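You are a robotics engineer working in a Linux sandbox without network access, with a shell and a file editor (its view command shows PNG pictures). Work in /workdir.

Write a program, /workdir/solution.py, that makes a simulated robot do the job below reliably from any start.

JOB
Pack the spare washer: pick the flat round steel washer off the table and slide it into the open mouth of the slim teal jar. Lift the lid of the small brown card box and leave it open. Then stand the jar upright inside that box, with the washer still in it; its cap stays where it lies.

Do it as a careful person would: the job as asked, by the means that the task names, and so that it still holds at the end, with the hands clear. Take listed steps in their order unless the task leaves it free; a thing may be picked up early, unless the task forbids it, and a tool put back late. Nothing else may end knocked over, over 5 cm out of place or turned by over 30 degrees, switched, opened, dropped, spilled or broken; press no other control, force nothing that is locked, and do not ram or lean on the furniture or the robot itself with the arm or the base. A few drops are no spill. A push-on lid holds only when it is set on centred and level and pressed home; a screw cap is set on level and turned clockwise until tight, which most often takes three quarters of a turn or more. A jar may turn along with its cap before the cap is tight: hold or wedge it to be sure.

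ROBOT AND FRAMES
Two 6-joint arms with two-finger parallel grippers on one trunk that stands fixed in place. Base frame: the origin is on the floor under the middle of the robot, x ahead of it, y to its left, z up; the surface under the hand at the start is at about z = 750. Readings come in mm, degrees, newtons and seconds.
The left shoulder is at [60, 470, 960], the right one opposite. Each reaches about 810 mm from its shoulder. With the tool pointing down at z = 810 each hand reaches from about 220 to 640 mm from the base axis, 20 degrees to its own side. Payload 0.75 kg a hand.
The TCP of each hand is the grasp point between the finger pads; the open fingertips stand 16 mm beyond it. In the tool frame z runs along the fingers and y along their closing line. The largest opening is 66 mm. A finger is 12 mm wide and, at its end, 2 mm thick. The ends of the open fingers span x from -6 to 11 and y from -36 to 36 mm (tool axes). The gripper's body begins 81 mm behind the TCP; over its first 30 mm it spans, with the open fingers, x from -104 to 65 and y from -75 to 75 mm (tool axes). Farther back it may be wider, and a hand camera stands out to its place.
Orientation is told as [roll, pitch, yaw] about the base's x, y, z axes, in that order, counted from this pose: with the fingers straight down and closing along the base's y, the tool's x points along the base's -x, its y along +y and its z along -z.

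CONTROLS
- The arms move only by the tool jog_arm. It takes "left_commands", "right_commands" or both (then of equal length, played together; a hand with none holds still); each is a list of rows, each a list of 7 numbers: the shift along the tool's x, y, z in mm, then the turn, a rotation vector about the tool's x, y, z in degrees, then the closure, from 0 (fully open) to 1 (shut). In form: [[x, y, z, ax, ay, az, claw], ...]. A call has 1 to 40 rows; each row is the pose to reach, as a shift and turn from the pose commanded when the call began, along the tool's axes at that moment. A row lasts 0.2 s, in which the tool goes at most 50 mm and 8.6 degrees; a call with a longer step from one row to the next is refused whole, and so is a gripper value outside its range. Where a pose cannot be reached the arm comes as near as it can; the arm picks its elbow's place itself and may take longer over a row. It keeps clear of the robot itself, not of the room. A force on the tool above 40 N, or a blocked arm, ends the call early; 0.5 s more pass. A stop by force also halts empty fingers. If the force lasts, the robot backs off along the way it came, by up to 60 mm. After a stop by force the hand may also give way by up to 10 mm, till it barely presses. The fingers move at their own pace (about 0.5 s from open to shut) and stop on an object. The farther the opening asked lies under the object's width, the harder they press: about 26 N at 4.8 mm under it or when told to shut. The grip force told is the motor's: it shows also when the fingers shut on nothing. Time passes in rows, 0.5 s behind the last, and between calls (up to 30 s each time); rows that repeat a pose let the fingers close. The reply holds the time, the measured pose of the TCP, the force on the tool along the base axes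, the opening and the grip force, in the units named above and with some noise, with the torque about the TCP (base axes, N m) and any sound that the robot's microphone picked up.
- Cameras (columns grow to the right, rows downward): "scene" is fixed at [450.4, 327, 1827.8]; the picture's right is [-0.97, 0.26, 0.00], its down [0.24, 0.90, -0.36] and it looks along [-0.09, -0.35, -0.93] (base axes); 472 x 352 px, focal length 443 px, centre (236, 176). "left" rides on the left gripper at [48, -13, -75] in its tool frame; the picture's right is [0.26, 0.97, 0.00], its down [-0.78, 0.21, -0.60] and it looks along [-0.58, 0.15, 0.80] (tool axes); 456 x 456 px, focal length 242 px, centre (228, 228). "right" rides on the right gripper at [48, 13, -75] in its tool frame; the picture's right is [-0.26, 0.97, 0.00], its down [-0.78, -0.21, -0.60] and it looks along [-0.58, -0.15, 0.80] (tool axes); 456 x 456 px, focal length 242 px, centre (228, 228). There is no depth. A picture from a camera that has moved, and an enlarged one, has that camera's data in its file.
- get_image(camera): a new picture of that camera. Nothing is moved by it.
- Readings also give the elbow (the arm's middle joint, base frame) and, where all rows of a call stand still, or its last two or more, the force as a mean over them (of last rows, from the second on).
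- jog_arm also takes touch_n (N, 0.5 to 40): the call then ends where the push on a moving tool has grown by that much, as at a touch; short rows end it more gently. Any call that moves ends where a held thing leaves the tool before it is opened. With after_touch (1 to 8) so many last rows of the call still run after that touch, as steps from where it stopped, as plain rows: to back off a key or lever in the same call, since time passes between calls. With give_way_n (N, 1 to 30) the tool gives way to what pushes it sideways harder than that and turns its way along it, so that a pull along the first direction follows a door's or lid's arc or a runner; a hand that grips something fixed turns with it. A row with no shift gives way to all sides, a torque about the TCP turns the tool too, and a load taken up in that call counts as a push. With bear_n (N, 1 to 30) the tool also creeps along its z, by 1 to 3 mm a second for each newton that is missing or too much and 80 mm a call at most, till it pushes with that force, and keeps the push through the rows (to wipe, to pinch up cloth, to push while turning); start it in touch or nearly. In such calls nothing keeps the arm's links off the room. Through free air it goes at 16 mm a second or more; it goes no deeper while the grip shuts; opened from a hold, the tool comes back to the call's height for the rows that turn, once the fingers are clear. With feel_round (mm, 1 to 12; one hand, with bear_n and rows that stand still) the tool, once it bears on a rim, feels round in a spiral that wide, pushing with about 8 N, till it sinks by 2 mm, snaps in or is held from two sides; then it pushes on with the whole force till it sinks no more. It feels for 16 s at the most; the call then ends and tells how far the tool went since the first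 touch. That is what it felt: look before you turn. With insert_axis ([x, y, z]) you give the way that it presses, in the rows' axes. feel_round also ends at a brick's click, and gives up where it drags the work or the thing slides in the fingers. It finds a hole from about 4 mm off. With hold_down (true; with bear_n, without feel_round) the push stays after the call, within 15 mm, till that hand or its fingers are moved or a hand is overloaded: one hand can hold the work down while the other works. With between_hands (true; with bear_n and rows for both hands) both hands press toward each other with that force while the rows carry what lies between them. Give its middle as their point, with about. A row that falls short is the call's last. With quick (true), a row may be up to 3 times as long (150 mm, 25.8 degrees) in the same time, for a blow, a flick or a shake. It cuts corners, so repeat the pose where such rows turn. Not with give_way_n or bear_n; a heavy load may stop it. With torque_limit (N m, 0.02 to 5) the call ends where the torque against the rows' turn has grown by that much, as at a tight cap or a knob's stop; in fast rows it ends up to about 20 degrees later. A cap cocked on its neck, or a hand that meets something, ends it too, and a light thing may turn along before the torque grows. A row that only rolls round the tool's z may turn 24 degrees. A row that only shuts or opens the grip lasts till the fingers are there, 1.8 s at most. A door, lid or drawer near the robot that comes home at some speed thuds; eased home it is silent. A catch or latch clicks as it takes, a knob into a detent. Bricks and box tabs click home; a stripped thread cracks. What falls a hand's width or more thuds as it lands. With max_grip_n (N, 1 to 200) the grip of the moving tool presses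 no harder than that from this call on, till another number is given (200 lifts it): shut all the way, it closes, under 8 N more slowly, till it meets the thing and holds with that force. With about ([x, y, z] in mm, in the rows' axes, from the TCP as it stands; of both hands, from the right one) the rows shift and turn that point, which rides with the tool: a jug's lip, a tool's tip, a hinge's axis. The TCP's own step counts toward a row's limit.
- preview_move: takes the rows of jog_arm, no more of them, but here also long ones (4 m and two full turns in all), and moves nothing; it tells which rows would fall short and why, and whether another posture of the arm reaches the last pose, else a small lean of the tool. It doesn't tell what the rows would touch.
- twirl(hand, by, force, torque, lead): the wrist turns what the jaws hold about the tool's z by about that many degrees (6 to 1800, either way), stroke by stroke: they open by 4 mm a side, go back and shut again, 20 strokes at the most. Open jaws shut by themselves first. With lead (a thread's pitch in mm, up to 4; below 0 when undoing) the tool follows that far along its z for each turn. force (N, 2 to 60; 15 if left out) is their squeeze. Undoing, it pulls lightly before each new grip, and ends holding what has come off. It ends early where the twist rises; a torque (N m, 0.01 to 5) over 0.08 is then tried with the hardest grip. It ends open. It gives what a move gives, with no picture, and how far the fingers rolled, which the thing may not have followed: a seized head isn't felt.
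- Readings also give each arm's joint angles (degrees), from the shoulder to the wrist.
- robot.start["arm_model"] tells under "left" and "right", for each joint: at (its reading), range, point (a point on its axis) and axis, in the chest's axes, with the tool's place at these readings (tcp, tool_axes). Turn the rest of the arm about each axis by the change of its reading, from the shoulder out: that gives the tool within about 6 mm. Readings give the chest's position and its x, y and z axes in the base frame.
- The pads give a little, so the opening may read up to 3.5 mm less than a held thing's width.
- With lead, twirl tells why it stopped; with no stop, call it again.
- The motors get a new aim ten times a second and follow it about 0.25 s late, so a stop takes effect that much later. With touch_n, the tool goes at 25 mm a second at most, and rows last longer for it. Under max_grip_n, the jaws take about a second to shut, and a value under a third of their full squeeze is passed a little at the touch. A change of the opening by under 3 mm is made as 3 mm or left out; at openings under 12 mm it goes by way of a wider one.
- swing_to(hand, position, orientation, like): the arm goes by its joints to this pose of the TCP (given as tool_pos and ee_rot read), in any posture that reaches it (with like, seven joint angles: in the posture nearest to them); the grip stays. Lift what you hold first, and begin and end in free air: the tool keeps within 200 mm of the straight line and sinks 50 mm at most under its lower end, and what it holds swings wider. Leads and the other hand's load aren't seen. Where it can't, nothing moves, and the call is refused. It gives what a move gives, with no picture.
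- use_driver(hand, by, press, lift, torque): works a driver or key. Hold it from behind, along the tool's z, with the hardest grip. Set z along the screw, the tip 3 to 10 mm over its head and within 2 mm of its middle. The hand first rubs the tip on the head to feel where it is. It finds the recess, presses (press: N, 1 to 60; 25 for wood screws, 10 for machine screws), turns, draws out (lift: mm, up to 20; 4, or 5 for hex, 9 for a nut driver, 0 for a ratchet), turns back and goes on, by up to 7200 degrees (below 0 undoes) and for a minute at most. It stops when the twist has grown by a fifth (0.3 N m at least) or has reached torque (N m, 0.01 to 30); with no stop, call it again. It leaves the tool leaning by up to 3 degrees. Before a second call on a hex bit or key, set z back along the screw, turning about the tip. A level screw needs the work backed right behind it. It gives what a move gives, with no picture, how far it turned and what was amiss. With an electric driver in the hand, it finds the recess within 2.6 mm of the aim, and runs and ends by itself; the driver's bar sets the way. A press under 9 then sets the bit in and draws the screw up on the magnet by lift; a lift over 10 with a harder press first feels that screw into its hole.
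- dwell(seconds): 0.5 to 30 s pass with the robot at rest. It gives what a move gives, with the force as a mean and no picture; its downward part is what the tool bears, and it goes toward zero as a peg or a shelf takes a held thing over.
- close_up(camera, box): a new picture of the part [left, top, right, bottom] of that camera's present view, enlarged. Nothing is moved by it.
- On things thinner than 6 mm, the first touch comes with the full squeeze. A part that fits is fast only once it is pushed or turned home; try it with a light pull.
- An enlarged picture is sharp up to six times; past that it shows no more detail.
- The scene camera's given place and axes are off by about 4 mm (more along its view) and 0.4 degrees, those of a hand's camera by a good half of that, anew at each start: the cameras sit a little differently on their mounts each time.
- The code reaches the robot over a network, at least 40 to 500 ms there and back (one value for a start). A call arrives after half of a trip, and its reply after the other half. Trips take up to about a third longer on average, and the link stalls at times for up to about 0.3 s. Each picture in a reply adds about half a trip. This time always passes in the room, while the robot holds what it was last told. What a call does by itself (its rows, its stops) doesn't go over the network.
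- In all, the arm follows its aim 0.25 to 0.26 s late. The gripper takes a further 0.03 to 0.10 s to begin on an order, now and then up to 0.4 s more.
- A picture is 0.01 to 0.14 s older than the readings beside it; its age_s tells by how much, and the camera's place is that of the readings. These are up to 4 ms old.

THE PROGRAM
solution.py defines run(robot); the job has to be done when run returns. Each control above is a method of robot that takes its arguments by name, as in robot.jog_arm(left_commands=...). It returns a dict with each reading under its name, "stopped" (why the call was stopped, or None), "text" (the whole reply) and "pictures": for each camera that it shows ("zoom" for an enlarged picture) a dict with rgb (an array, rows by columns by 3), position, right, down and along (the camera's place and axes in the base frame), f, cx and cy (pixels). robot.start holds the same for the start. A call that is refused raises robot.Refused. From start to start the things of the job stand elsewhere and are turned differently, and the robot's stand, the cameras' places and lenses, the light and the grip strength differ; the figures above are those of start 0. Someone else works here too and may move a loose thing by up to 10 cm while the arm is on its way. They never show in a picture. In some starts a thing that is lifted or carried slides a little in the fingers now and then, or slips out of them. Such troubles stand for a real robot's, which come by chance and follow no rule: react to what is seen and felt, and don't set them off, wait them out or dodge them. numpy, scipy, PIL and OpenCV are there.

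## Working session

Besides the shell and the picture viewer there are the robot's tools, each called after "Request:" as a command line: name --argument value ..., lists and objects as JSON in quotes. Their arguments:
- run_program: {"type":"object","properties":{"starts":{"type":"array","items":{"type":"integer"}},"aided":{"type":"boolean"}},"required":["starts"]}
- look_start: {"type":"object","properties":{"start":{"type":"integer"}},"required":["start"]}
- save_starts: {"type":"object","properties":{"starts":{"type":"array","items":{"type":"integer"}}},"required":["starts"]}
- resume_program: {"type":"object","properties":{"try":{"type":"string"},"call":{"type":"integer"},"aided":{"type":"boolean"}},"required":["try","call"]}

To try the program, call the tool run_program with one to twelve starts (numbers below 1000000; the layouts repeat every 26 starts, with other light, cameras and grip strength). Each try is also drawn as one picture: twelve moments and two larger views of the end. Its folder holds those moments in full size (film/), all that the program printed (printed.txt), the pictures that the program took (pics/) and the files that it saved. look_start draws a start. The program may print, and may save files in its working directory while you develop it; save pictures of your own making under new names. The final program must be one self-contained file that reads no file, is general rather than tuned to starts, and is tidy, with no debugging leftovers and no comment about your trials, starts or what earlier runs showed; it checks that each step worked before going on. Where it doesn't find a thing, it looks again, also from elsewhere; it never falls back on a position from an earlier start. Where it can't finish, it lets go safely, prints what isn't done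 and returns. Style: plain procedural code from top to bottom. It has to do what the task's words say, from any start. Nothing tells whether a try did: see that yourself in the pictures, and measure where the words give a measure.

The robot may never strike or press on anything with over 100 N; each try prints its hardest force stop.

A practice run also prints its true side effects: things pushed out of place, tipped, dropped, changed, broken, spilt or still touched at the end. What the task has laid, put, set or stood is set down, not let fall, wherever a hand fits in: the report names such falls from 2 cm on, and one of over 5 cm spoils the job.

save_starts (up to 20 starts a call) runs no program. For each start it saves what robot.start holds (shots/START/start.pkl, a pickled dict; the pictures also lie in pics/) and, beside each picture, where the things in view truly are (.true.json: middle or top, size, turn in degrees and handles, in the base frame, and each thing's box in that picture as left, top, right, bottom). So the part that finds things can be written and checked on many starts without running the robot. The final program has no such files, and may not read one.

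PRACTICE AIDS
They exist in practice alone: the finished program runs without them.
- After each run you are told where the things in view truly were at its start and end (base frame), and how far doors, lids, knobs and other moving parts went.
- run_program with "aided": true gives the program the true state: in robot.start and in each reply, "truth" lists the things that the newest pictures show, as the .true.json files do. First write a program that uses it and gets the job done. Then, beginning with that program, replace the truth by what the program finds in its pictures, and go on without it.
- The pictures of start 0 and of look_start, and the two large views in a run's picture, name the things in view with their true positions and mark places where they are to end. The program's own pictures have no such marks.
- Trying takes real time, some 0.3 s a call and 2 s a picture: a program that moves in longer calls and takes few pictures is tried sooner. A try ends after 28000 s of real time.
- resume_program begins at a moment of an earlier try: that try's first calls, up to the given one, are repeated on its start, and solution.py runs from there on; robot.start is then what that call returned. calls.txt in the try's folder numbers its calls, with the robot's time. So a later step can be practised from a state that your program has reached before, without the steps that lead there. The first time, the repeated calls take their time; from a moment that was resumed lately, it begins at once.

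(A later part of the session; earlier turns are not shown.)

Request:
run_program --starts '[129,130,131,132,133,135,137,139,141,143]' --aided true

```text
start 129: the program ran to its end; ended at 198 s after 114 calls; force stops 0; side effects: none; picture: runs/037_start129/film.png
truly, at the start (base frame, mm): washer middle [497.0, -258.0, 751.0], turned 134.0 degrees; bolt box lid middle [451.0, 238.0, 801.0], turned to -0.0 degrees (shut 0.0, open 130.0); teal ribbed jar middle [454.0, 78.0, 847.0], turned 16.0 degrees; spares box top [455.0, 239.0, 754.0], turned -77.0 degrees; bolt box middle [455.0, 239.0, 775.0], turned -77.0 degrees
truly, at the end (base frame, mm): teal jar top [456.0, 242.0, 777.0], turned 25.0 degrees; bolt box lid middle [513.0, 252.0, 833.0], turned to 124.4 degrees (shut 0.0, open 130.0); teal ribbed jar middle [452.0, 240.0, 870.0], turned 25.0 degrees; spares box top [455.0, 239.0, 754.0], turned -77.0 degrees; vice jaw middle [290.0, 730.0, 820.0], slid to 0.0 (shut 0.0, open 80.0)
truly, parts that move: bolt box lid turns from 0 (shut) to 130 (open) degrees: -0 at the start, -0 to 124.4 on the way, 124.4 at the end; vice jaw slides from 0 (shut) to 80 (open) mm: 0 at the start, 0 to 0 on the way, 0 at the end
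c114 The job is done.

start 130: the program ran to its end; ended at 221 s after 112 calls; force stops 0; side effects: none; picture: runs/037_start130/film.png
truly, at the start (base frame, mm): washer middle [277.0, -200.0, 751.0], turned -108.0 degrees; teal jar top [357.0, 175.0, 754.0], turned 87.0 degrees; bolt box lid middle [658.0, 157.0, 801.0], turned to -0.0 degrees (shut 0.0, open 130.0); teal ribbed jar middle [357.0, 175.0, 847.0], turned 87.0 degrees; spares box top [662.0, 156.0, 754.0], turned -98.0 degrees
truly, at the end (base frame, mm): teal jar top [662.0, 157.0, 776.0], turned 102.0 degrees; bolt box lid middle [721.0, 148.0, 833.0], turned to 124.0 degrees (shut 0.0, open 130.0); teal ribbed jar middle [665.0, 155.0, 870.0], turned 102.0 degrees; spares box top [663.0, 155.0, 754.0], turned -97.0 degrees
truly, parts that move: bolt box lid turns from 0 (shut) to 130 (open) degrees: -0 at the start, -0 to 124 on the way, 124 at the end
c112 The job is done.

start 131: the program ran to its end; ended at 243 s after 114 calls; force stops 0; side effects: none; picture: runs/037_start131/film.png
truly, at the start (base frame, mm): washer middle [555.0, -142.0, 751.0], turned 112.0 degrees; teal jar top [450.0, 74.0, 754.0], turned -41.0 degrees; bolt box lid middle [651.0, 269.0, 801.0], turned to -0.0 degrees (shut 0.0, open 130.0); teal ribbed jar middle [450.0, 74.0, 847.0], turned -41.0 degrees; spares box top [655.0, 269.0, 754.0], turned -89.0 degrees
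truly, at the end (base frame, mm): washer middle [657.0, 269.0, 778.0], turned 157.0 degrees; teal jar top [656.0, 269.0, 777.0], turned -16.0 degrees; bolt box lid middle [714.0, 270.0, 833.0], turned to 123.8 degrees (shut 0.0, open 130.0); teal ribbed jar middle [653.0, 270.0, 870.0], turned -16.0 degrees; vice jaw middle [390.0, 630.0, 820.0], slid to 0.0 (shut 0.0, open 80.0); vice screw bar middle [315.0, 630.0, 796.0], turned to 0.0 degrees (shut 0.0, open 200.0)
truly, parts that move: bolt box lid turns from 0 (shut) to 130 (open) degrees: -0 at the start, -0 to 123.8 on the way, 123.8 at the end; vice jaw slides from 0 (shut) to 80 (open) mm: 0 at the start, 0 to 0 on the way, 0 at the end; vice screw bar turns from 0 (shut) to 200 (open) degrees: 0 at the start, 0 to 0 on the way, 0 at the end
c114 The job is done.

start 132: the program ran to its end; ended at 362 s after 160 calls; force stops 0; side effects: none; picture: runs/037_start132/film.png
truly, at the start (base frame, mm): washer middle [400.0, -43.0, 751.0], turned -11.0 degrees; teal jar top [377.0, 153.0, 754.0], turned -127.0 degrees; bolt box lid middle [529.0, 310.0, 801.0], turned to -0.0 degrees (shut 0.0, open 130.0); teal ribbed jar middle [377.0, 153.0, 847.0], turned -127.0 degrees; spares box top [528.0, 314.0, 754.0], turned 21.0 degrees
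truly, at the end (base frame, mm): teal jar top [530.0, 317.0, 776.0], turned -96.0 degrees; bolt box lid middle [505.0, 370.0, 834.0], turned to 121.4 degrees (shut 0.0, open 130.0); teal ribbed jar middle [530.0, 318.0, 870.0], turned -96.0 degrees; spares box top [526.0, 317.0, 754.0], turned 21.0 degrees; vice jaw middle [240.0, 730.0, 820.0], slid to 0.0 (shut 0.0, open 80.0)
truly, parts that move: bolt box lid turns from 0 (shut) to 130 (open) degrees: -0 at the start, -0 to 121.4 on the way, 121.4 at the end; vice jaw slides from 0 (shut) to 80 (open) mm: 0 at the start, 0 to 0 on the way, 0 at the end
c160 The job is done.

start 133: the program ran to its end; ended at 247 s after 131 calls; force stops 0; side effects: none; picture: runs/037_start133/film.png
truly, at the start (base frame, mm): washer middle [310.0, -155.0, 751.0], turned 127.0 degrees; teal jar top [394.0, 164.0, 754.0], turned -78.0 degrees; bolt box lid middle [564.0, 327.0, 801.0], turned to -0.0 degrees (shut 0.0, open 130.0); teal ribbed jar middle [394.0, 164.0, 847.0], turned -78.0 degrees; spares box top [568.0, 328.0, 754.0], turned -70.0 degrees
truly, at the end (base frame, mm): teal jar top [567.0, 333.0, 776.0], turned -51.0 degrees; bolt box lid middle [622.0, 348.0, 834.0], turned to 120.5 degrees (shut 0.0, open 130.0); teal ribbed jar middle [569.0, 335.0, 870.0], turned -51.0 degrees
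truly, parts that move: bolt box lid turns from 0 (shut) to 130 (open) degrees: -0 at the start, -0 to 120.5 on the way, 120.5 at the end
c14 Trouble: the washer is not where it was seen
c131 The job is done.

start 135: the program ran to its end; ended at 329 s after 161 calls; force stops 0; side effects: none; picture: runs/037_start135/film.png
truly, at the start (base frame, mm): washer middle [263.0, -149.0, 751.0], turned 37.0 degrees; teal jar top [361.0, 114.0, 754.0], turned -144.0 degrees; bolt box lid middle [482.0, 258.0, 801.0], turned to -0.0 degrees (shut 0.0, open 130.0); teal ribbed jar middle [361.0, 114.0, 847.0], turned -144.0 degrees; spares box top [481.0, 262.0, 754.0], turned 21.0 degrees
truly, at the end (base frame, mm): teal jar top [477.0, 266.0, 776.0], turned -124.0 degrees; bolt box lid middle [457.0, 323.0, 833.0], turned to 124.4 degrees (shut 0.0, open 130.0); teal ribbed jar middle [478.0, 265.0, 870.0], turned -124.0 degrees; spares box top [479.0, 268.0, 754.0], turned 21.0 degrees
truly, parts that move: bolt box lid turns from 0 (shut) to 130 (open) degrees: -0 at the start, -0 to 124.4 on the way, 124.4 at the end
c127 ! caught [ 3.4  2.5 43.8] true centre [ -0.4  -0.9 143. ] foot [-1.1 -2.8 49. ] z [794.0, 991.0] tilt 1 lid 123.6
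c161 The job is done.

start 137: the program ran to its end; ended at 199 s after 116 calls; force stops 0; side effects: none; picture: runs/037_start137/film.png
truly, at the start (base frame, mm): washer middle [452.0, -290.0, 751.0], turned 132.0 degrees; teal jar top [434.0, 119.0, 754.0], turned 61.0 degrees; bolt box lid middle [597.0, 199.0, 801.0], turned to -0.0 degrees (shut 0.0, open 130.0); teal ribbed jar middle [434.0, 119.0, 847.0], turned 61.0 degrees; spares box top [597.0, 195.0, 754.0], turned -179.0 degrees
truly, at the end (base frame, mm): teal jar top [600.0, 191.0, 777.0], turned 75.0 degrees; bolt box lid middle [598.0, 133.0, 833.0], turned to 123.2 degrees (shut 0.0, open 130.0); teal ribbed jar middle [600.0, 195.0, 870.0], turned 75.0 degrees; spares box top [597.0, 192.0, 754.0], turned -179.0 degrees; vice jaw middle [340.0, 680.0, 820.0], slid to 0.0 (shut 0.0, open 80.0)
truly, parts that move: bolt box lid turns from 0 (shut) to 130 (open) degrees: -0 at the start, -0 to 123.2 on the way, 123.2 at the end; vice jaw slides from 0 (shut) to 80 (open) mm: 0 at the start, 0 to 0 on the way, 0 at the end
c32 ! stopped: stopped in row 1 (right hand): the held thing left the tool; the commanded pose is now the
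c32 Trouble: what the right hand held has slipped out
c116 The job is done.

start 139: the program ran to its end; ended at 300 s after 220 calls; force stops 0; side effects: none; picture: runs/037_start139/film.png
truly, at the start (base frame, mm): washer middle [373.0, -139.0, 751.0], turned 23.0 degrees; teal jar top [459.0, 135.0, 754.0], turned 17.0 degrees; bolt box lid middle [594.0, 374.0, 801.0], turned to -0.0 degrees (shut 0.0, open 130.0); teal ribbed jar middle [459.0, 135.0, 847.0], turned 17.0 degrees; spares box top [595.0, 370.0, 754.0], turned -158.0 degrees
truly, at the end (base frame, mm): washer middle [614.0, 372.0, 778.0], turned 103.0 degrees; teal jar top [600.0, 370.0, 777.0], turned 40.0 degrees; bolt box lid middle [617.0, 316.0, 834.0], turned to 120.5 degrees (shut 0.0, open 130.0); teal ribbed jar middle [600.0, 374.0, 870.0], turned 40.0 degrees; spares box top [595.0, 368.0, 754.0], turned -157.0 degrees
truly, parts that move: bolt box lid turns from 0 (shut) to 130 (open) degrees: -0 at the start, -0 to 120.5 on the way, 120.5 at the end; vice jaw slides from 0 (shut) to 80 (open) mm: 0 at the start, 0 to 0 on the way, 0 at the end
c24 ! stopped: stopped in row 13 (right hand): the held thing left the tool; the commanded pose is now th
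c24 Trouble: what the right hand held has slipped out
c47 ! stopped: stopped in row 15 (right hand): the held thing left the tool; the commanded pose is now th
c47 Trouble: what the right hand held has slipped out
c70 ! stopped: stopped in row 8 (right hand): the held thing left the tool; the commanded pose is now the
c70 Trouble: what the right hand held has slipped out
c93 ! stopped: stopped in row 14 (right hand): the held thing left the tool; the commanded pose is now th
c93 Trouble: what the right hand held has slipped out
c168 ! stopped: stopped in row 11 (left hand): the held thing left the tool; the commanded pose is now the
c168 Trouble: what the left hand held has slipped out
c220 The job is done.

start 141: the program ran to its end; ended at 228 s after 140 calls; force stops 0; side effects: none; picture: runs/037_start141/film.png
truly, at the start (base frame, mm): washer middle [371.0, -264.0, 751.0], turned 119.0 degrees; teal jar top [395.0, 193.0, 754.0], turned -147.0 degrees; bolt box lid middle [504.0, 324.0, 801.0], turned to -0.0 degrees (shut 0.0, open 130.0); teal ribbed jar middle [395.0, 193.0, 847.0], turned -147.0 degrees; spares box top [500.0, 323.0, 754.0], turned 103.0 degrees; bolt box middle [500.0, 323.0, 775.0], turned 103.0 degrees
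truly, at the end (base frame, mm): teal jar top [500.0, 319.0, 776.0], turned -125.0 degrees; bolt box lid middle [441.0, 309.0, 833.0], turned to 123.8 degrees (shut 0.0, open 130.0); teal ribbed jar middle [498.0, 319.0, 870.0], turned -125.0 degrees; spares box top [498.0, 323.0, 754.0], turned 103.0 degrees
truly, parts that move: bolt box lid turns from 0 (shut) to 130 (open) degrees: -0 at the start, -0 to 123.8 on the way, 123.8 at the end; vice jaw slides from 0 (shut) to 80 (open) mm: 0 at the start, 0 to 0 on the way, 0 at the end
c17 Trouble: the washer is not where it was seen
c140 The job is done.

start 143: the program ran to its end; ended at 238 s after 135 calls; force stops 0; side effects: none; picture: runs/037_start143/film.png
truly, at the start (base frame, mm): washer middle [422.0, -133.0, 751.0], turned -157.0 degrees; teal jar top [431.0, 158.0, 754.0], turned 131.0 degrees; bolt box lid middle [603.0, 178.0, 801.0], turned to -0.0 degrees (shut 0.0, open 130.0); teal ribbed jar middle [431.0, 158.0, 847.0], turned 131.0 degrees; spares box top [605.0, 175.0, 754.0], turned -155.0 degrees
truly, at the end (base frame, mm): washer middle [603.0, 180.0, 778.0], turned -106.0 degrees; teal jar top [600.0, 171.0, 777.0], turned 145.0 degrees; bolt box lid middle [629.0, 124.0, 836.0], turned to 117.2 degrees (shut 0.0, open 130.0); teal ribbed jar middle [603.0, 168.0, 870.0], turned 145.0 degrees; spares box top [606.0, 174.0, 754.0], turned -155.0 degrees; vice jaw middle [340.0, 680.0, 820.0], slid to 0.0 (shut 0.0, open 80.0); vice screw bar middle [265.0, 680.0, 796.0], turned to 0.0 degrees (shut 0.0, open 200.0)
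truly, parts that move: bolt box lid turns from 0 (shut) to 130 (open) degrees: -0 at the start, -0 to 117.2 on the way, 117.2 at the end; vice jaw slides from 0 (shut) to 80 (open) mm: 0 at the start, 0 to 0 on the way, 0 at the end; vice screw bar turns from 0 (shut) to 200 (open) degrees: 0 at the start, 0 to 0 on the way, 0 at the end
c100 ! caught [-0.9 -0.6 46.9] true centre [ -3.6   1.7 144. ] foot [-1.8  0.8 51. ] z [796.0, 992.0] tilt 1 lid 116.5
c135 The job is done.
```

View /workdir/runs/037_start139/film.png

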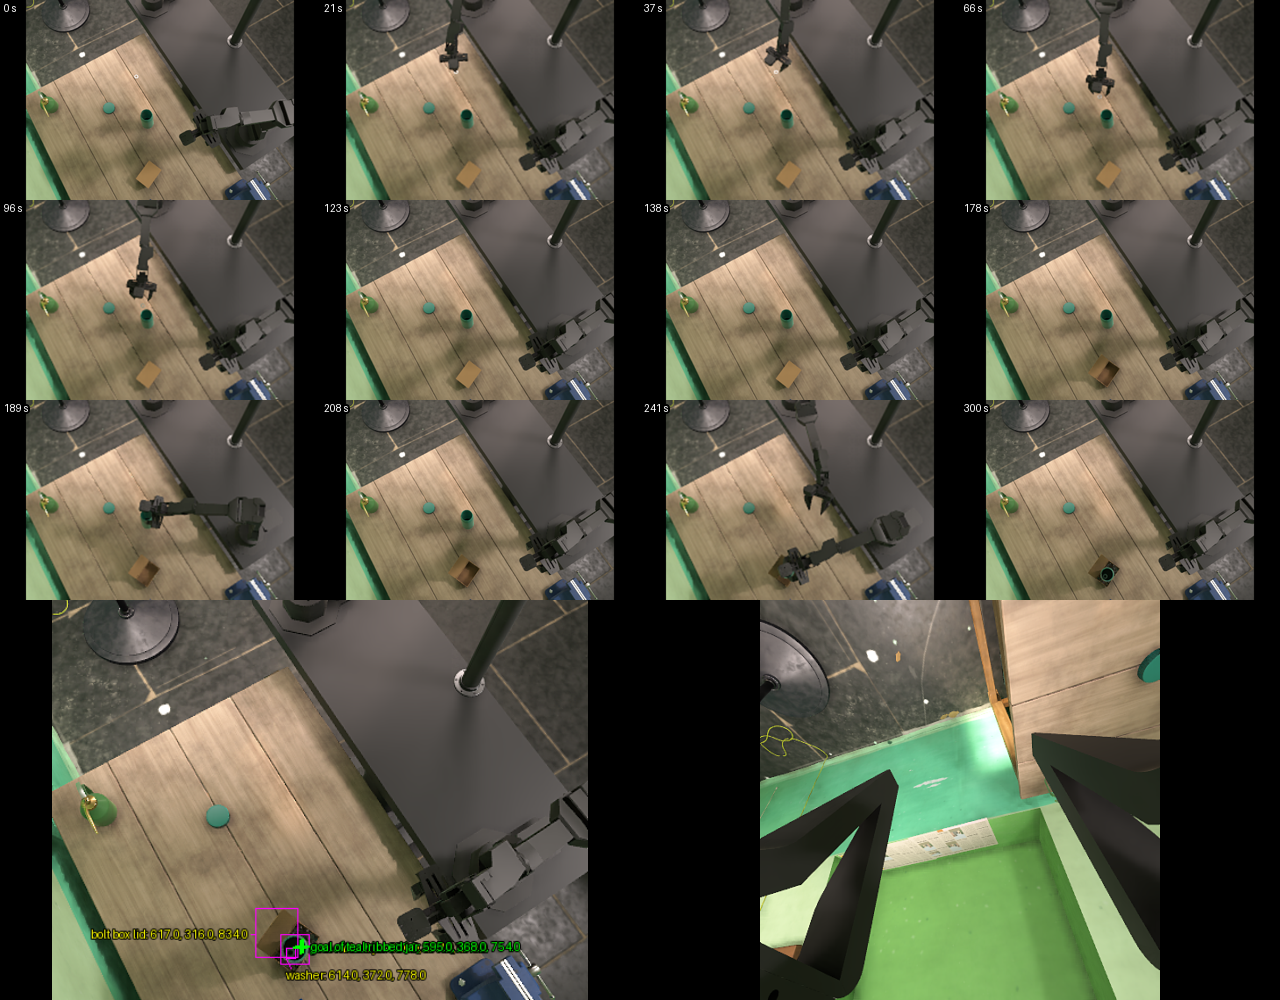

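```bash
cd /workdir && for s in 133 141 139 132; do echo == $s; grep -v "settle\|error" runs/037_start$s/dev.txt | cut -c1-170 | head -70; done
```

```text
== 133
 0 c5 search scene jar 1.0 [ 6.  -2.6 -0.1] [ 0.1 -0.1  0. ]
caps [array([594., -48.])]
 1 c8 search scene box 0.9 [4.9 5.4 0.2] [ -0.1  -0.  -19.3] 0.0
 2 c10 search scene washer 1.0 [ 0.4  0.6 -0.2] [ 0.1 -0.  -0. ]
chosen ['right'] 1.5
chosen ['right'] 1.13
chosen ['right'] 1.5
chosen ['right'] 1.13
pinch right 25 55
 3 c12 fix right washer 1.0 [-7.8 -4.3 -1.1] [1.8 1.5 0. ]
 4 c14 fix right washer 0.0 [0. 0. 0.] [0. 0. 0.]
Trouble: the washer is not where it was seen
 5 c18 search scene jar 1.0 [ 6.  -2.6 -0. ] [ 0.1 -0.1 -0. ]
caps [array([594., -48.])]
 6 c21 search scene washer 1.0 [ 1.   1.  -0.2] [0.1 0.  0. ]
chosen ['right'] 1.5
chosen ['right'] 1.36
chosen ['right'] 1.5
chosen ['right'] 1.36
pinch right 25 55
 7 c23 fix right washer 0.97 [1.  1.  0.3] [ 0.8 -0.3 -0. ]
 8 c25 fix right washer 1.0 [ 0.6 -0.4  0.4] [-0.2 -0.2  0. ]
 9 c28 fix right washer 1.0 [ 0.9 -0.6  0.9] [-0.1 -0.2  0. ]
10 c31 fix right washer 1.0 [ 0.2 -0.3 -1. ] [-0.1 -0.1 -0. ]
washer miss [-0.8  1.   1. ] [-2.4, -0.8, 9.7]
shut on washer 22.2
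chosen ['right'] 1.11
11 c35 fix right jar 0.88 [-7.7  0.1  4.2] [-0.   2.4 -0. ]
12 c41 fix right jar 0.83 [0.3 1.  0.3] [ 0.2  0.1 -0. ]
13 c43 fix right jar 0.83 [ 0.  -0.3  0.1] [-0.1 -0.   0. ]
  call 45 heard: thud
14 c50 fix left jar 0.92 [ -2.6 -21.1   0.3] [-3.2 -0.3  0. ]
15 c53 fix left jar 0.91 [-0.7  0.   0.8] [0.1 0.2 0. ]
16 c54 inside jar 0 [0. 0. 0.] [0. 0. 0.]
washer on floor 360.0
17 c58 search scene jar 0.99 [ 6.  -2.7 -0.1] [ 0.1 -0.1  0. ]
caps [array([594., -48.])]
18 c61 search scene box 0.94 [0.9 5.4 0.2] [-0.1 -0.   0.1] 0.0
19 c63 inspect box 0.98 [ 6.2 11.6  6.2] [ 3.3 -2.9 -2.2] 1.9
label 0.13280212879180908 0.5832915306091309
lid 0.0 ((array([568.3, 328.4, 750. ]), array([[-0.9,  0.3,  0. ],
       [-0.3, -0.9, -0. ],
       [-0. ,  0. ,  1. ]]), -0.0), 800.0, 0)
chosen ['left', 0, 42, 0, 0, -1] 1.5
20 c65 fix left box 0.99 [-16.3  -7.8  -7.1] [-0.3  3.7 -0.5] 0.0
21 c67 fix left box 0.98 [-0.4  1.3  0.6] [-0.6  0.7 -0.2] 0.0
22 c69 fix left box 0.99 [-0.2 -0.1 -0.6] [0.1 0.3 0.1] 0.0
23 c76 search scene box 0.9 [ 4.3 -7.  -0.4] [ 0.1 -0.  -0.1] 120.4
24 c78 inspect box 0.99 [20.6  7.5 15.4] [ 0.8 -4.5  0.8] 119.3
lid 119.3 ((array([569.1, 328.8, 750. ]), array([[-0.9,  0.3,  0. ],
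       [-0.3, -0.9, -0. ],
       [-0. ,  0. ,  1. ]]), 119.9), 800.0, 0)
25 c82 search scene jar 0.99 [ 6.  -2.7 -0.1] [ 0.1 -0.1  0. ]
caps [array([594., -48.])]
26 c85 search scene box 0.93 [ 4.1 -7.  -0.5] [ 0.  -0.  -0.1] 120.7
chosen ['left', 35] 1.5
27 c87 fix left jar 0.85 [-5.1 -9.2  3.3] [-1.3  1.2 -0. ]
28 c90 fix left jar 0.93 [0.5 0.4 0.5] [ 0.  -0.1  0. ]
29 c93 fix left jar 0.91 [0.7 0.9 0.6] [ 0.1 -0.1  0. ]
shut on jar 55.1
30 c98 watch box 0.99 [  9.2  -5.9 -11.3] [ 0.1 -1.1 -2.4] 118.7
31 c98 watch jar 0.95 [ 1.5 -3.   4.9] [-0.1  0.4 -0. ]
   foot [135.4  36.2  25.1] seen [135.3  36.2  29.9] tilt [-0.2  0. ] eye [413.9   7.8 239.6] true centre [135.6  33.9 123. ] foot [134.7  34.2  29. ] z [775.0, 970.0] ti
32 c101 watch box 0.99 [-2.6 -1.7  2.2] [-0.1  0.3  0.1] 118.7
33 c101 watch jar 0.99 [0.9 2.5 0.6] [-0.1  0.3  0. ]
   foot [13.5 -3.6 65.9] seen [ 2.5 -4.  66.5] tilt [-0.5  0.1] eye [412.3   6.1 234.9] true centre [  5.9  -4.3 164. ] foot [ 5.9 -4.3 70. ] z [816.0, 1011.0] tilt 0 lid
34 c104 watch box 0.99 [ 1.6 -1.5 12.9] [ 0.1  0.5 -0.9] 119.9
35 c104 watch jar 0.94 [8.  6.4 0.2] [-0.2 -0.2  0. ]
   foot [ 6.4 -3.5 65.9] seen [ 3.8 -6.9 66.2] tilt [-0.1  0.1] eye [209.7 265.6 195.2] true centre [  5.9  -4.3 164. ] foot [ 5.9 -4.3 70. ] z [816.0, 1011.0] tilt 0 lid
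36 c106 watch box 0.99 [ 1.2 -1.1 -0.8] [-0.1 -0.2 -0.1] 120.1
== 141
 0 c4 search scene jar 0.96 [ 1.8 -5.   0.3] [ 0.   0.2 -0. ]
caps [array([738.,  -4.])]
 1 c7 search scene box 0.9 [-4.4 16.7  0.4] [-0.3  0.4 13.2] 0.0
 2 c9 search scene washer 1.0 [ 0.7 -1.1  0. ] [-0. -0.  0.]
chosen ['right'] 1.5
chosen ['right'] 1.01
chosen ['right'] 1.5
chosen ['right'] 1.01
pinch right 30 60
 3 c11 fix right washer 1.0 [10.7 -0.4 -0.5] [-0.6 -1.6  0. ]
 4 c13 fix right washer 0.95 [0.8 1.3 0.9] [-0. -0.  0.]
 5 c17 fix right washer 0.0 [0. 0. 0.] [0. 0. 0.]
Trouble: the washer is not where it was seen
 6 c22 search scene jar 0.97 [ 1.8 -5.1  0.3] [ 0.   0.2 -0. ]
caps [array([738.,  -4.])]
 7 c25 search scene washer 1.0 [-0.1  0.3  0. ] [-0. -0.  0.]
chosen ['right'] 1.5
chosen ['right'] 0.88
chosen ['right'] 1.5
chosen ['right'] 0.88
pinch right 30 60
 8 c27 fix right washer 1.0 [-1.9 -1.4 -1.5] [-0.3 -0.1 -0. ]
 9 c29 fix right washer 0.87 [1.8 0.8 1.7] [0.1 0.1 0. ]
10 c33 fix right washer 0.99 [0.1 0.5 1.2] [0.1 0.2 0. ]
11 c36 fix right washer 1.0 [0.3 0.  0.2] [0.2 0.  0. ]
washer miss [0.5 0.8 1.4] [-12.4, -10.8, 12.8]
shut on washer 22.0
chosen ['right'] 0.85
12 c40 fix right jar 0.53 [-13.6  -2.9  -4.2] [0.2 0.9 0. ]
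13 c42 fix right jar 0.78 [-2.5 -0.5 -0.6] [-0.5  0.8  0. ]
14 c48 fix right jar 0.78 [ 0.2  0.1 -0. ] [ 0.1 -0.  -0. ]
  call 50 heard: thud
15 c55 fix left jar 0.92 [-17.9 -18.7   5.8] [-4.4  4.5 -0. ]
16 c57 fix left jar 0.89 [-0.1  0.   0.6] [-0. -0. -0.]
17 c58 inside jar 0 [0. 0. 0.] [0. 0. 0.]
washer on floor 356.5
18 c62 search scene jar 0.95 [ 6.  -5.3  0.4] [0.  0.2 0. ]
caps [array([738.,   0.])]
19 c65 search scene box 0.89 [-0.5 13.   0.3] [-0.2  0.5  0. ] 0.0
20 c67 inspect box 1.0 [11.1 12.1 -0.5] [-0.4 -1.9  3.7] 0.0
label 0.6300487518310547 0.6688330769538879
lid 0.0 ((array([500. , 323.3, 750. ]), array([[ 1. , -0.2,  0. ],
       [ 0.2,  1. ,  0. ],
       [ 0. ,  0. ,  1. ]]), -0.0), 800.0, 0)
chosen ['left', 0, 42, 0, -30, -1] 1.28
21 c69 fix left box 0.99 [ 9.6 -8.7 11.9] [-1.7 -0.8 -1. ] 0.0
22 c71 fix left box 0.84 [3.  3.2 6.8] [ 0.2 -1.5  0. ] 0.0
23 c73 fix left box 0.94 [-0.5 -0.1  0. ] [ 0.3 -0.7  0.1] 0.0
24 c75 fix left box 0.93 [-0.2 -0.   0.1] [ 0.   0.1 -0. ] 0.0
25 c83 search scene box 0.83 [30.3 -4.1 -0.2] [-0.1  0.1 -0.2] 123.8
26 c85 inspect box 1.0 [-20.1  11.2 -27.3] [1.3 3.3 1.4] 123.3
lid 123.3 ((array([498. , 322.3, 750. ]), array([[ 1. , -0.2,  0. ],
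       [ 0.2,  1. ,  0. ],
       [ 0. ,  0. ,  1. ]]), 123.2), 800.0, 0)
27 c89 search scene jar 0.96 [ 5.9 -5.3  0.4] [0.  0.2 0. ]
caps [array([738.,  -4.])]
28 c92 search scene box 0.86 [34.3 -4.  -0.3] [-0.2  0.1  0.1] 123.7
chosen ['left', 35] 1.5
29 c94 fix left jar 0.95 [-8.  -1.6  0.8] [ 0.4  1.  -0. ]
30 c96 fix left jar 0.91 [4.2 6.  0.9] [ 0.4 -0.1  0. ]
31 c98 fix left jar 0.92 [0.2 0.  0.3] [-0.  0.  0.]
32 c104 fix left jar 0.89 [2.9 2.3 1. ] [ 0.1 -0.3  0. ]
33 c107 fix left jar 0.88 [ 0.1 -0.2 -0.1] [-0.1  0.   0. ]
shut on jar 54.6
34 c111 watch box 0.99 [-0.1  3.9 -1.5] [ 0.1 -0.2  0.2] 122.8
35 c111 watch jar 1.0 [ 7.4  7.  -0.1] [ 1.3 -0.3 -0. ]
   foot [  20.4 -118.2   23.3] seen [  21.2 -117.9   23. ] tilt [-0.2 -1.4] eye [-260.  -216.7  196.6] true centre [  17.7 -120.3  121. ] foot [  16.2 -117.9   27. ] z [7
36 c114 watch box 0.97 [-0.4 -0.7  0.2] [-0.3  0.2 -0.3] 122.4
37 c114 watch jar 0.92 [-1.9  6.   1.4] [ 0.8  1.2 -0. ]
   foot [-9.5 -6.9 66.4] seen [ 2.6  3.5 67.8] tilt [3.5 1.1] eye [-258.8 -218.   194.1] true centre [  2.2   0.5 164. ] foot [ 0.5  1.9 71. ] z [816.0, 1013.0] tilt 1 li
== 139
 0 c7 search scene jar 0.68 [0.7 2.8 0.3] [-0.1 -0.1  0. ]
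caps [array([606., -52.])]
 1 c10 search scene box 0.9 [-3.7 -4.8  0.4] [ 0.1 -0.  -8.2] 0.0
 2 c12 search scene washer 1.0 [-1.4 -1.7 -0.1] [ 0. -0. -0.]
chosen ['right'] 1.5
chosen ['right'] 1.02
chosen ['right'] 1.2
chosen ['right'] 1.02
pinch right 25 55
 3 c14 fix right washer 1.0 [-11.1  -2.6  -4.1] [-2.3 -0.4  0. ]
 4 c16 fix right washer 1.0 [0.4 0.6 0.9] [-0.1 -0.   0. ]
 5 c19 fix right washer 1.0 [-0.4 -0.2  0.6] [0.4 0.  0. ]
 6 c22 fix right washer 1.0 [ 0.2  0.4 -0.1] [ 0.2 -0.  -0. ]
washer miss [-0.1 -0.6  1. ] [0.0, -2.8, 12.1]
shut on washer 22.4
! stopped: stopped in row 13 (right hand): the held thing left the tool; the commanded pose is now th
Trouble: what the right hand held has slipped out
 7 c31 search scene jar 0.65 [0.7 2.8 0.3] [-0.1 -0.1  0. ]
caps [array([606., -52.])]
 8 c34 search scene washer 1.0 [-1.  -0.8 -0.1] [ 0. -0. -0.]
chosen ['right'] 1.5
chosen ['right'] 1.03
chosen ['right'] 1.21
chosen ['right'] 1.03
pinch right 25 55
 9 c36 fix right washer 1.0 [ 4.1 -4.  -0.7] [-1.2 -0.6 -0. ]
10 c38 fix right washer 1.0 [ 1.1 -0.5  1.3] [-0.   0.3 -0. ]
11 c41 fix right washer 1.0 [ 0.4 -0.5  1. ] [ 0.  -0.1  0. ]
12 c44 fix right washer 1.0 [ 0.7 -0.1  0. ] [ 0.1 -0.2  0. ]
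washer miss [1.6 1.6 0.9] [-1.1, 3.9, 11.1]
shut on washer 22.4
chosen ['right'] 1.29
! stopped: stopped in row 15 (right hand): the held thing left the tool; the commanded pose is now th
  call 47 heard: thud
Trouble: what the right hand held has slipped out
13 c53 search scene jar 0.68 [0.7 2.8 0.3] [-0.1 -0.1 -0. ]
caps [array([606., -52.])]
14 c56 search scene washer 1.0 [ 1.  -0.3 -0.1] [ 0. -0.  0.]
chosen ['right'] 1.43
chosen ['right'] 1.28
chosen ['right'] 1.5
chosen ['right'] 1.28
pinch right 30 60
15 c58 fix right washer 1.0 [-4.7  0.7 -3.5] [-0.4  0.1  0. ]
16 c61 fix right washer 1.0 [ 0.7 -0.4  0.2] [ 0.3 -0.  -0. ]
17 c64 fix right washer 1.0 [-0.  -0.5  0.8] [ 0.1 -0.1 -0. ]
18 c67 fix right washer 1.0 [ 0.5  0.4 -0.5] [ 0.2 -0.2 -0. ]
washer miss [ 0.6 -0.3  1.3] [1.5, 2.7, 6.5]
shut on washer 22.1
chosen ['right'] 1.04
! stopped: stopped in row 8 (right hand): the held thing left the tool; the commanded pose is now the
  call 70 heard: thud
Trouble: what the right hand held has slipped out
19 c77 search scene jar 0.68 [0.6 2.8 0.3] [-0.1 -0.1  0. ]
caps [array([606., -52.])]
20 c80 search scene washer 1.0 [ 1.2  1.7 -0. ] [ 0. -0.  0.]
chosen ['right'] 1.24
chosen ['right'] 1.04
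chosen ['right'] 1.04
pinch right 30 55
21 c82 fix right washer 1.0 [-1.6 -0.7 -0.4] [-0.7 -0.3  0. ]
22 c84 fix right washer 1.0 [ 1.  -0.3  0.3] [ 0.4  0.4 -0. ]
23 c87 fix right washer 1.0 [ 0.1 -0.4  0.1] [ 0.1 -0.1 -0. ]
24 c90 fix right washer 1.0 [ 0.1 -0.  -0.3] [ 0. -0. -0.]
washer miss [0.4 0.8 0.8] [-4.8, -6.7, 7.0]
shut on washer 22.1
chosen ['right'] 1.05
! stopped: stopped in row 14 (right hand): the held thing left the tool; the commanded pose is now th
  call 93 heard: thud
Trouble: what the right hand held has slipped out
== 132
 0 c5 search scene jar 0.88 [ 5.  -3.4 -0.1] [-0.2 -0.2 -0. ]
caps [array([642., -56.])]
 1 c8 search scene box 0.88 [13.3 13.1  0.3] [-0.2  0.1 11.4] -0.0
 2 c10 search scene washer 1.0 [-0.7  0.4 -0.2] [ 0. -0.  0.]
chosen ['right'] 1.42
chosen ['right'] 1.31
chosen ['right'] 1.5
chosen ['right'] 1.31
pinch right 20 50
 3 c12 fix right washer 1.0 [-6.4 -5.1 -2.1] [ 0.1  3.7 -0. ]
 4 c14 fix right washer 1.0 [1.3 1.  2.1] [0.1 0.3 0. ]
 5 c18 fix right washer 1.0 [ 0.1 -0.2 -0.2] [0.2 0.2 0. ]
 6 c21 fix right washer 1.0 [ 0.4 -0.2  0.1] [0.1 0.1 0. ]
washer miss [1.  0.2 0.8] [-3.5, -2.0, 7.8]
shut on washer 22.2
chosen ['right'] 1.27
 7 c25 fix right jar 0.88 [-2.7 -3.2 -3.2] [-0.   1.2 -0. ]
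 8 c27 fix right jar 0.79 [0.1 0.8 1.5] [ 0.1  0.2 -0. ]
  call 29 heard: thud
 9 c34 fix left jar 0.98 [-8.6  3.9  3.5] [-0.4  1.3 -0. ]
10 c36 fix left jar 0.98 [ 0.6 -0.8  0.6] [-0.  -0.1  0. ]
11 c37 inside jar 0 [0. 0. 0.] [0. 0. 0.]
washer on floor 353.75
12 c41 search scene jar 0.8 [ 1.  -3.4  0.1] [-0.2 -0.2  0. ]
caps [array([642., -56.])]
13 c44 search scene box 0.89 [17.2 13.1  0.3] [-0.2  0.1 -0.1] -0.0
14 c46 inspect box 1.0 [ 1.8  1.2 -4.3] [-1.4  0.4  2.8] 0.5
label 0.6604536771774292 0.6564970016479492
lid 0.0 ((array([528. , 314.4, 750. ]), array([[ 0.4,  0.9,  0. ],
       [-0.9,  0.4,  0. ],
       [ 0. ,  0. ,  1. ]]), -0.0), 800.0, 0)
chosen ['left', 0, 24, 0, 10, -1] 1.46
15 c48 fix left box 0.92 [-0.5  3.8  3.6] [0.5 0.  0.5] -0.0
16 c50 fix left box 1.0 [-1.2  0.4 -1.5] [ 0.2 -0.8  0.2] -0.0
17 c53 fix left box 0.97 [ 0.7  0.2 -1. ] [ 0.1 -0.4  0.1] 0.0
18 c87 search left box 0.97 [27.7  8.1 -3.8] [-0.1  0.7 -0.6] 119.6
19 c90 inspect box 1.0 [ 1.4 -4.4 -5.7] [-1.6  1.   0.1] 120.4
lid 120.4 ((array([526.3, 316.6, 750. ]), array([[ 0.4,  0.9,  0. ],
       [-0.9,  0.4,  0. ],
       [ 0. ,  0. ,  1. ]]), 120.8), 800.0, 0)
20 c94 search scene jar 0.8 [5.  0.5 0. ] [-0.2 -0.2  0. ]
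caps [array([642., -56.])]
21 c120 search left box 0.99 [24.3  7.3  4.8] [ 1.4 -0.4 -0.2] 119.5
chosen ['left', 35] 1.5
22 c123 fix left jar 0.89 [-7.2  4.4  2.8] [ 1.1  0.8 -0. ]
23 c125 fix left jar 0.87 [0.2 0.7 0.6] [0.1 0.  0. ]
24 c127 fix left jar 0.89 [1.1 1.  0.1] [ 0.1 -0.   0. ]
shut on jar 54.6
25 c131 watch box 1.0 [3.  4.  7.9] [ 1.1 -0.2 -1. ] 120.3
26 c131 watch jar 0.97 [-0.8  6.1  2.5] [-0.1  0.6  0. ]
   foot [  71.4 -109.5   22. ] seen [  70.9 -109.3   24.9] tilt [0.1 1.2] eye [ 290.9 -166.3  190.7] true centre [  71.3 -110.2  120. ] foot [  70.4 -109.8   27. ] z [773
27 c134 watch box 0.99 [1.6 2.6 0.4] [ 0.1 -0.   0.2] 120.1
28 c134 watch jar 0.93 [1.7 3.2 2. ] [ 0.7  0.3 -0. ]
   foot [ 7.3 -0.8 67.2] seen [ 1.7  2.6 69.2] tilt [ 1.2 -0.2] eye [ 291.3 -169.   191.1] true centre [  4.8   1.3 166. ] foot [ 3.  2. 72.] z [818.0, 1014.0] tilt 1 lid
29 c136 watch box 0.93 [ 20.8 -34.7  -1.1] [-1.2 -1.1 -2.3] 120.9
30 c136 watch jar 0.96 [10.3  9.7 -1.3] [-0.1 -1.8  0. ]
   foot [ 3.4 -4.3 67.1] seen [ 1.2 12.  66. ] tilt [0.3 0.1] eye [  58.  -409.4  227. ] true centre [  4.8   1.3 166. ] foot [ 3.  2. 72.] z [818.0, 1014.0] tilt 1 lid 1
31 c138 watch box 0.91 [-0.1 -1.   0.1] [-0.2 -0.2 -0.3] 121.1
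32 c138 watch jar 0.95 [13.1  6.4 -1.2] [ 1.  -1.6  0. ]
   foot [ 1.3 -3.4 60.2] seen [-0.6 11.1 59. ] tilt [ 0.1 -0.1] eye [  59.7 -408.2  227.4] true centre [  1.7   1.5 159. ] foot [ 0.7  1.9 65. ] z [811.0, 1007.0] tilt 1 
33 c140 watch box 0.93 [ 0.2  0.1 -0. ] [ 0. -0. -0.] 121.2
34 c140 watch jar 0.98 [13.3  7.4 -2.2] [ 1.  -1.6  0. ]
   foot [ 0.8 -2.9 56.4] seen [-1.4 12.  54.4] tilt [-0.1 -0.2] eye [  60.  -408.3  227.6] true centre [  0.7   1.9 154. ] foot [ 0.2  3.2 61. ] z [806.0, 1002.0] tilt 1 
35 c142 watch box 0.92 [-0.1 -0.1 -0. ] [-0.  0.  0.] 121.1
36 c142 watch jar 0.98 [14.   7.7 -1.4] [ 1.2 -1.9  0. ]
   foot [ 0.3 -1.3 41.5] seen [-2.  14.3 40. ] tilt [-0.1 -0.2] eye [  60.  -408.2  227.4] true centre [  0.2   3.2 140. ] foot [ 0.5  4.1 46. ] z [792.0, 988.0] tilt 1 l
   down 5.328903318760354 [-0.2 -1.7 36.1] true centre [  0.2   3.2 135. ] foot [-0.7  3.5 41. ] z [787.0, 983.0] tilt 0 lid 120.8
   down 2.505621763657814 [-0.4 -1.8 33.6] true centre [  0.2   3.2 132. ] foot [-0.7  3.5 39. ] z [784.0, 980.0] tilt 0 lid 120.9
   down 4.552617280695927 [ 1.3 -0.9 29.1] true centre [  0.5   4.1 128. ] foot [ 0.5  4.1 34. ] z [780.0, 975.0] tilt 0 lid 120.9
   down 4.328260929053613 [-0.3  0.  24.7] true centre [ -0.4   4.5 124. ] foot [-0.   5.4 30. ] z [776.0, 971.0] tilt 1 lid 120.9
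```

```bash
cd /workdir && ls runs/037_start131 runs/037_start131/film | head -80; grep -n "watch" runs/037_start131/dev.txt | cut -c1-100; ls runs | grep -E "^02[3-9]"; for r in 024 025 026 027 028 029; do ls runs/${r}_start57 | head -30 | tr '\n' ' '; echo; done; head -30 dev/x10.py
```

```text
runs/037_start131:
calls.txt
dev.txt
film
film.png
fit_00.jpg
fit_01.jpg
fit_02.jpg
fit_03.jpg
fit_04.jpg
fit_05.jpg
fit_06.jpg
fit_07.jpg
fit_08.jpg
fit_09.jpg
fit_10.jpg
fit_11.jpg
fit_12.jpg
fit_13.jpg
fit_14.jpg
fit_15.jpg
fit_16.jpg
fit_17.jpg
fit_18.jpg
fit_19.jpg
fit_20.jpg
fit_21.jpg
fit_22.jpg
fit_23.jpg
fit_24.jpg
fit_25.jpg
fit_26.jpg
fit_27.jpg
fit_28.jpg
fit_29.jpg
fit_30.jpg
fit_31.jpg
fit_32.jpg
fit_33.jpg
fit_34.jpg
fit_35.jpg
fit_36.jpg
fit_37.jpg
fit_38.jpg
fit_39.jpg
fit_40.jpg
log.pkl
pics
printed.txt
solution.py

runs/037_start131/film:
00_0s.png
01_8s.png
02_21s.png
03_44s.png
04_64s.png
05_72s.png
06_99s.png
07_117s.png
08_121s.png
09_154s.png
10_203s.png
11_243s.png
79:25 c85 watch box 1.0 [15.4 -8.3  2.1] [ 0.2 -0.5 -1.7] 122.2
80:26 c85 watch jar 0.98 [ 7.5  0.5 -0.3] [ 0.3 -2.5 -0. ]
83:27 c88 watch box 1.0 [-2.5 -2.   0.9] [ 0.1  0.2 -0.2] 122.8
84:28 c88 watch jar 0.99 [ 5.4  4.9 -1.5] [-0.1 -0.7 -0. ]
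87:29 c90 watch box 0.96 [-27.8  10.9   3.5] [0.  0.7 2.4] 122.9
88:30 c90 watch jar 0.96 [14.2 15.  -4.4] [0.3 1.8 0. ]
91:31 c92 watch box 0.99 [-0.3 -0.3 -0.4] [-0.  -0.1 -0.1] 123.1
92:32 c92 watch jar 0.96 [ 3.2  8.2 -1.1] [ 0.8 -0.2  0. ]
95:33 c94 watch box 0.99 [0.  0.1 0. ] [ 0.2 -0.1 -0.1] 123.1
96:34 c94 watch jar 0.89 [ 3.2  8.9 -1.8] [ 0.9 -0.2 -0. ]
99:35 c96 watch box 0.98 [-0.   0.   0.1] [ 0.  -0.  -0.1] 123.1
100:36 c96 watch jar 0.92 [ 3.2  9.5 -1.4] [ 1.  -0.3  0. ]
109:37 c103 watch box 0.98 [ 0.2  0.2 -0.2] [ 0.1 -0.1  0. ] 123.3
110:38 c103 watch jar 0.83 [-0.1 10.1 -2.3] [1.1 0.8 0. ]
113:39 c111 watch box 0.96 [-0.9  0.  -0.3] [0.1 0.1 0. ] 123.7
114:40 c111 watch jar 0.88 [-0.3 10.6 -2.1] [ 0.4 -1.6 -0. ]
023_start52
023_start57
024_start57
025_start57
026_start57
027_start57
028_start57
029_start57
calls.txt dev.txt film film.png log.pkl pics printed.txt solution.py x_00.jpg x_01.jpg x_02.jpg x_03.jpg x_04.jpg x_05.jpg x_06.jpg x_07.jpg x_08.jpg x_09.jpg x_10.jpg x_11.jpg x_12.jpg x_13.jpg 
calls.txt dev.txt film film.png log.pkl pics printed.txt solution.py x_00.jpg x_01.jpg x_02.jpg x_03.jpg x_04.jpg x_05.jpg x_06.jpg x_07.jpg x_08.jpg x_09.jpg 
calls.txt dev.txt film film.png log.pkl pics printed.txt solution.py x_00.jpg x_01.jpg x_02.jpg x_03.jpg x_04.jpg x_05.jpg x_06.jpg x_07.jpg x_08.jpg 
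calls.txt dev.txt film film.png log.pkl pics printed.txt solution.py 
calls.txt dev.txt film film.png log.pkl pics printed.txt solution.py 
calls.txt dev.txt film film.png fit_00.jpg fit_01.jpg fit_02.jpg fit_03.jpg log.pkl pics printed.txt solution.py 
def run(robot):
    state = new_state(robot)
    h, w = 'left', 'right'
    state[h]['claw'] = 1.0
    state[w]['claw'] = 0.0
    robot.get_image(camera='right')
    box = true_box()[0]
    n = [0]
    def show(tag):
        v = take_view(state, w, corners_of('box', box), 30)
        im = v['rgb'].copy(); cv2.putText(im, tag, (4, 24), 0, .7, (255, 255, 0), 2)
        cv2.imwrite('x_%02d.jpg' % n[0], im[..., ::-1]); n[0] += 1
        print('!', tag, true_foot(), state['readings']['left_contact_force'])
    def move(v, speed=15):
        p, R = hand_pose(state, h)
        glide(state, h, [(p + box[1] @ v, R)], speed)
    p0, R0 = hand_pose(state, h)
    def to(v, speed=15):
        glide(state, h, [(p0 + box[1] @ v, R0)], speed)
    show('start')
    to([0, 0, 8]); to([14, 0, 8]); show('aside')
    to([14, 0, -9]); show('on rim')
    to([14, 0, 12]); show('lifted')
    to([0, 0, 12]); to([0, 0, 3]); to([0, 0, 0]); show('back')
    for z in (-3, -6, -9, -12, -15, -20):
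        to([0, 0, z]); show('z%d' % z)
    to([0, 0, 15]); show('out')
    to([60, 0, 40]); show('away')
    robot.dwell(seconds=10); show('wait')
```

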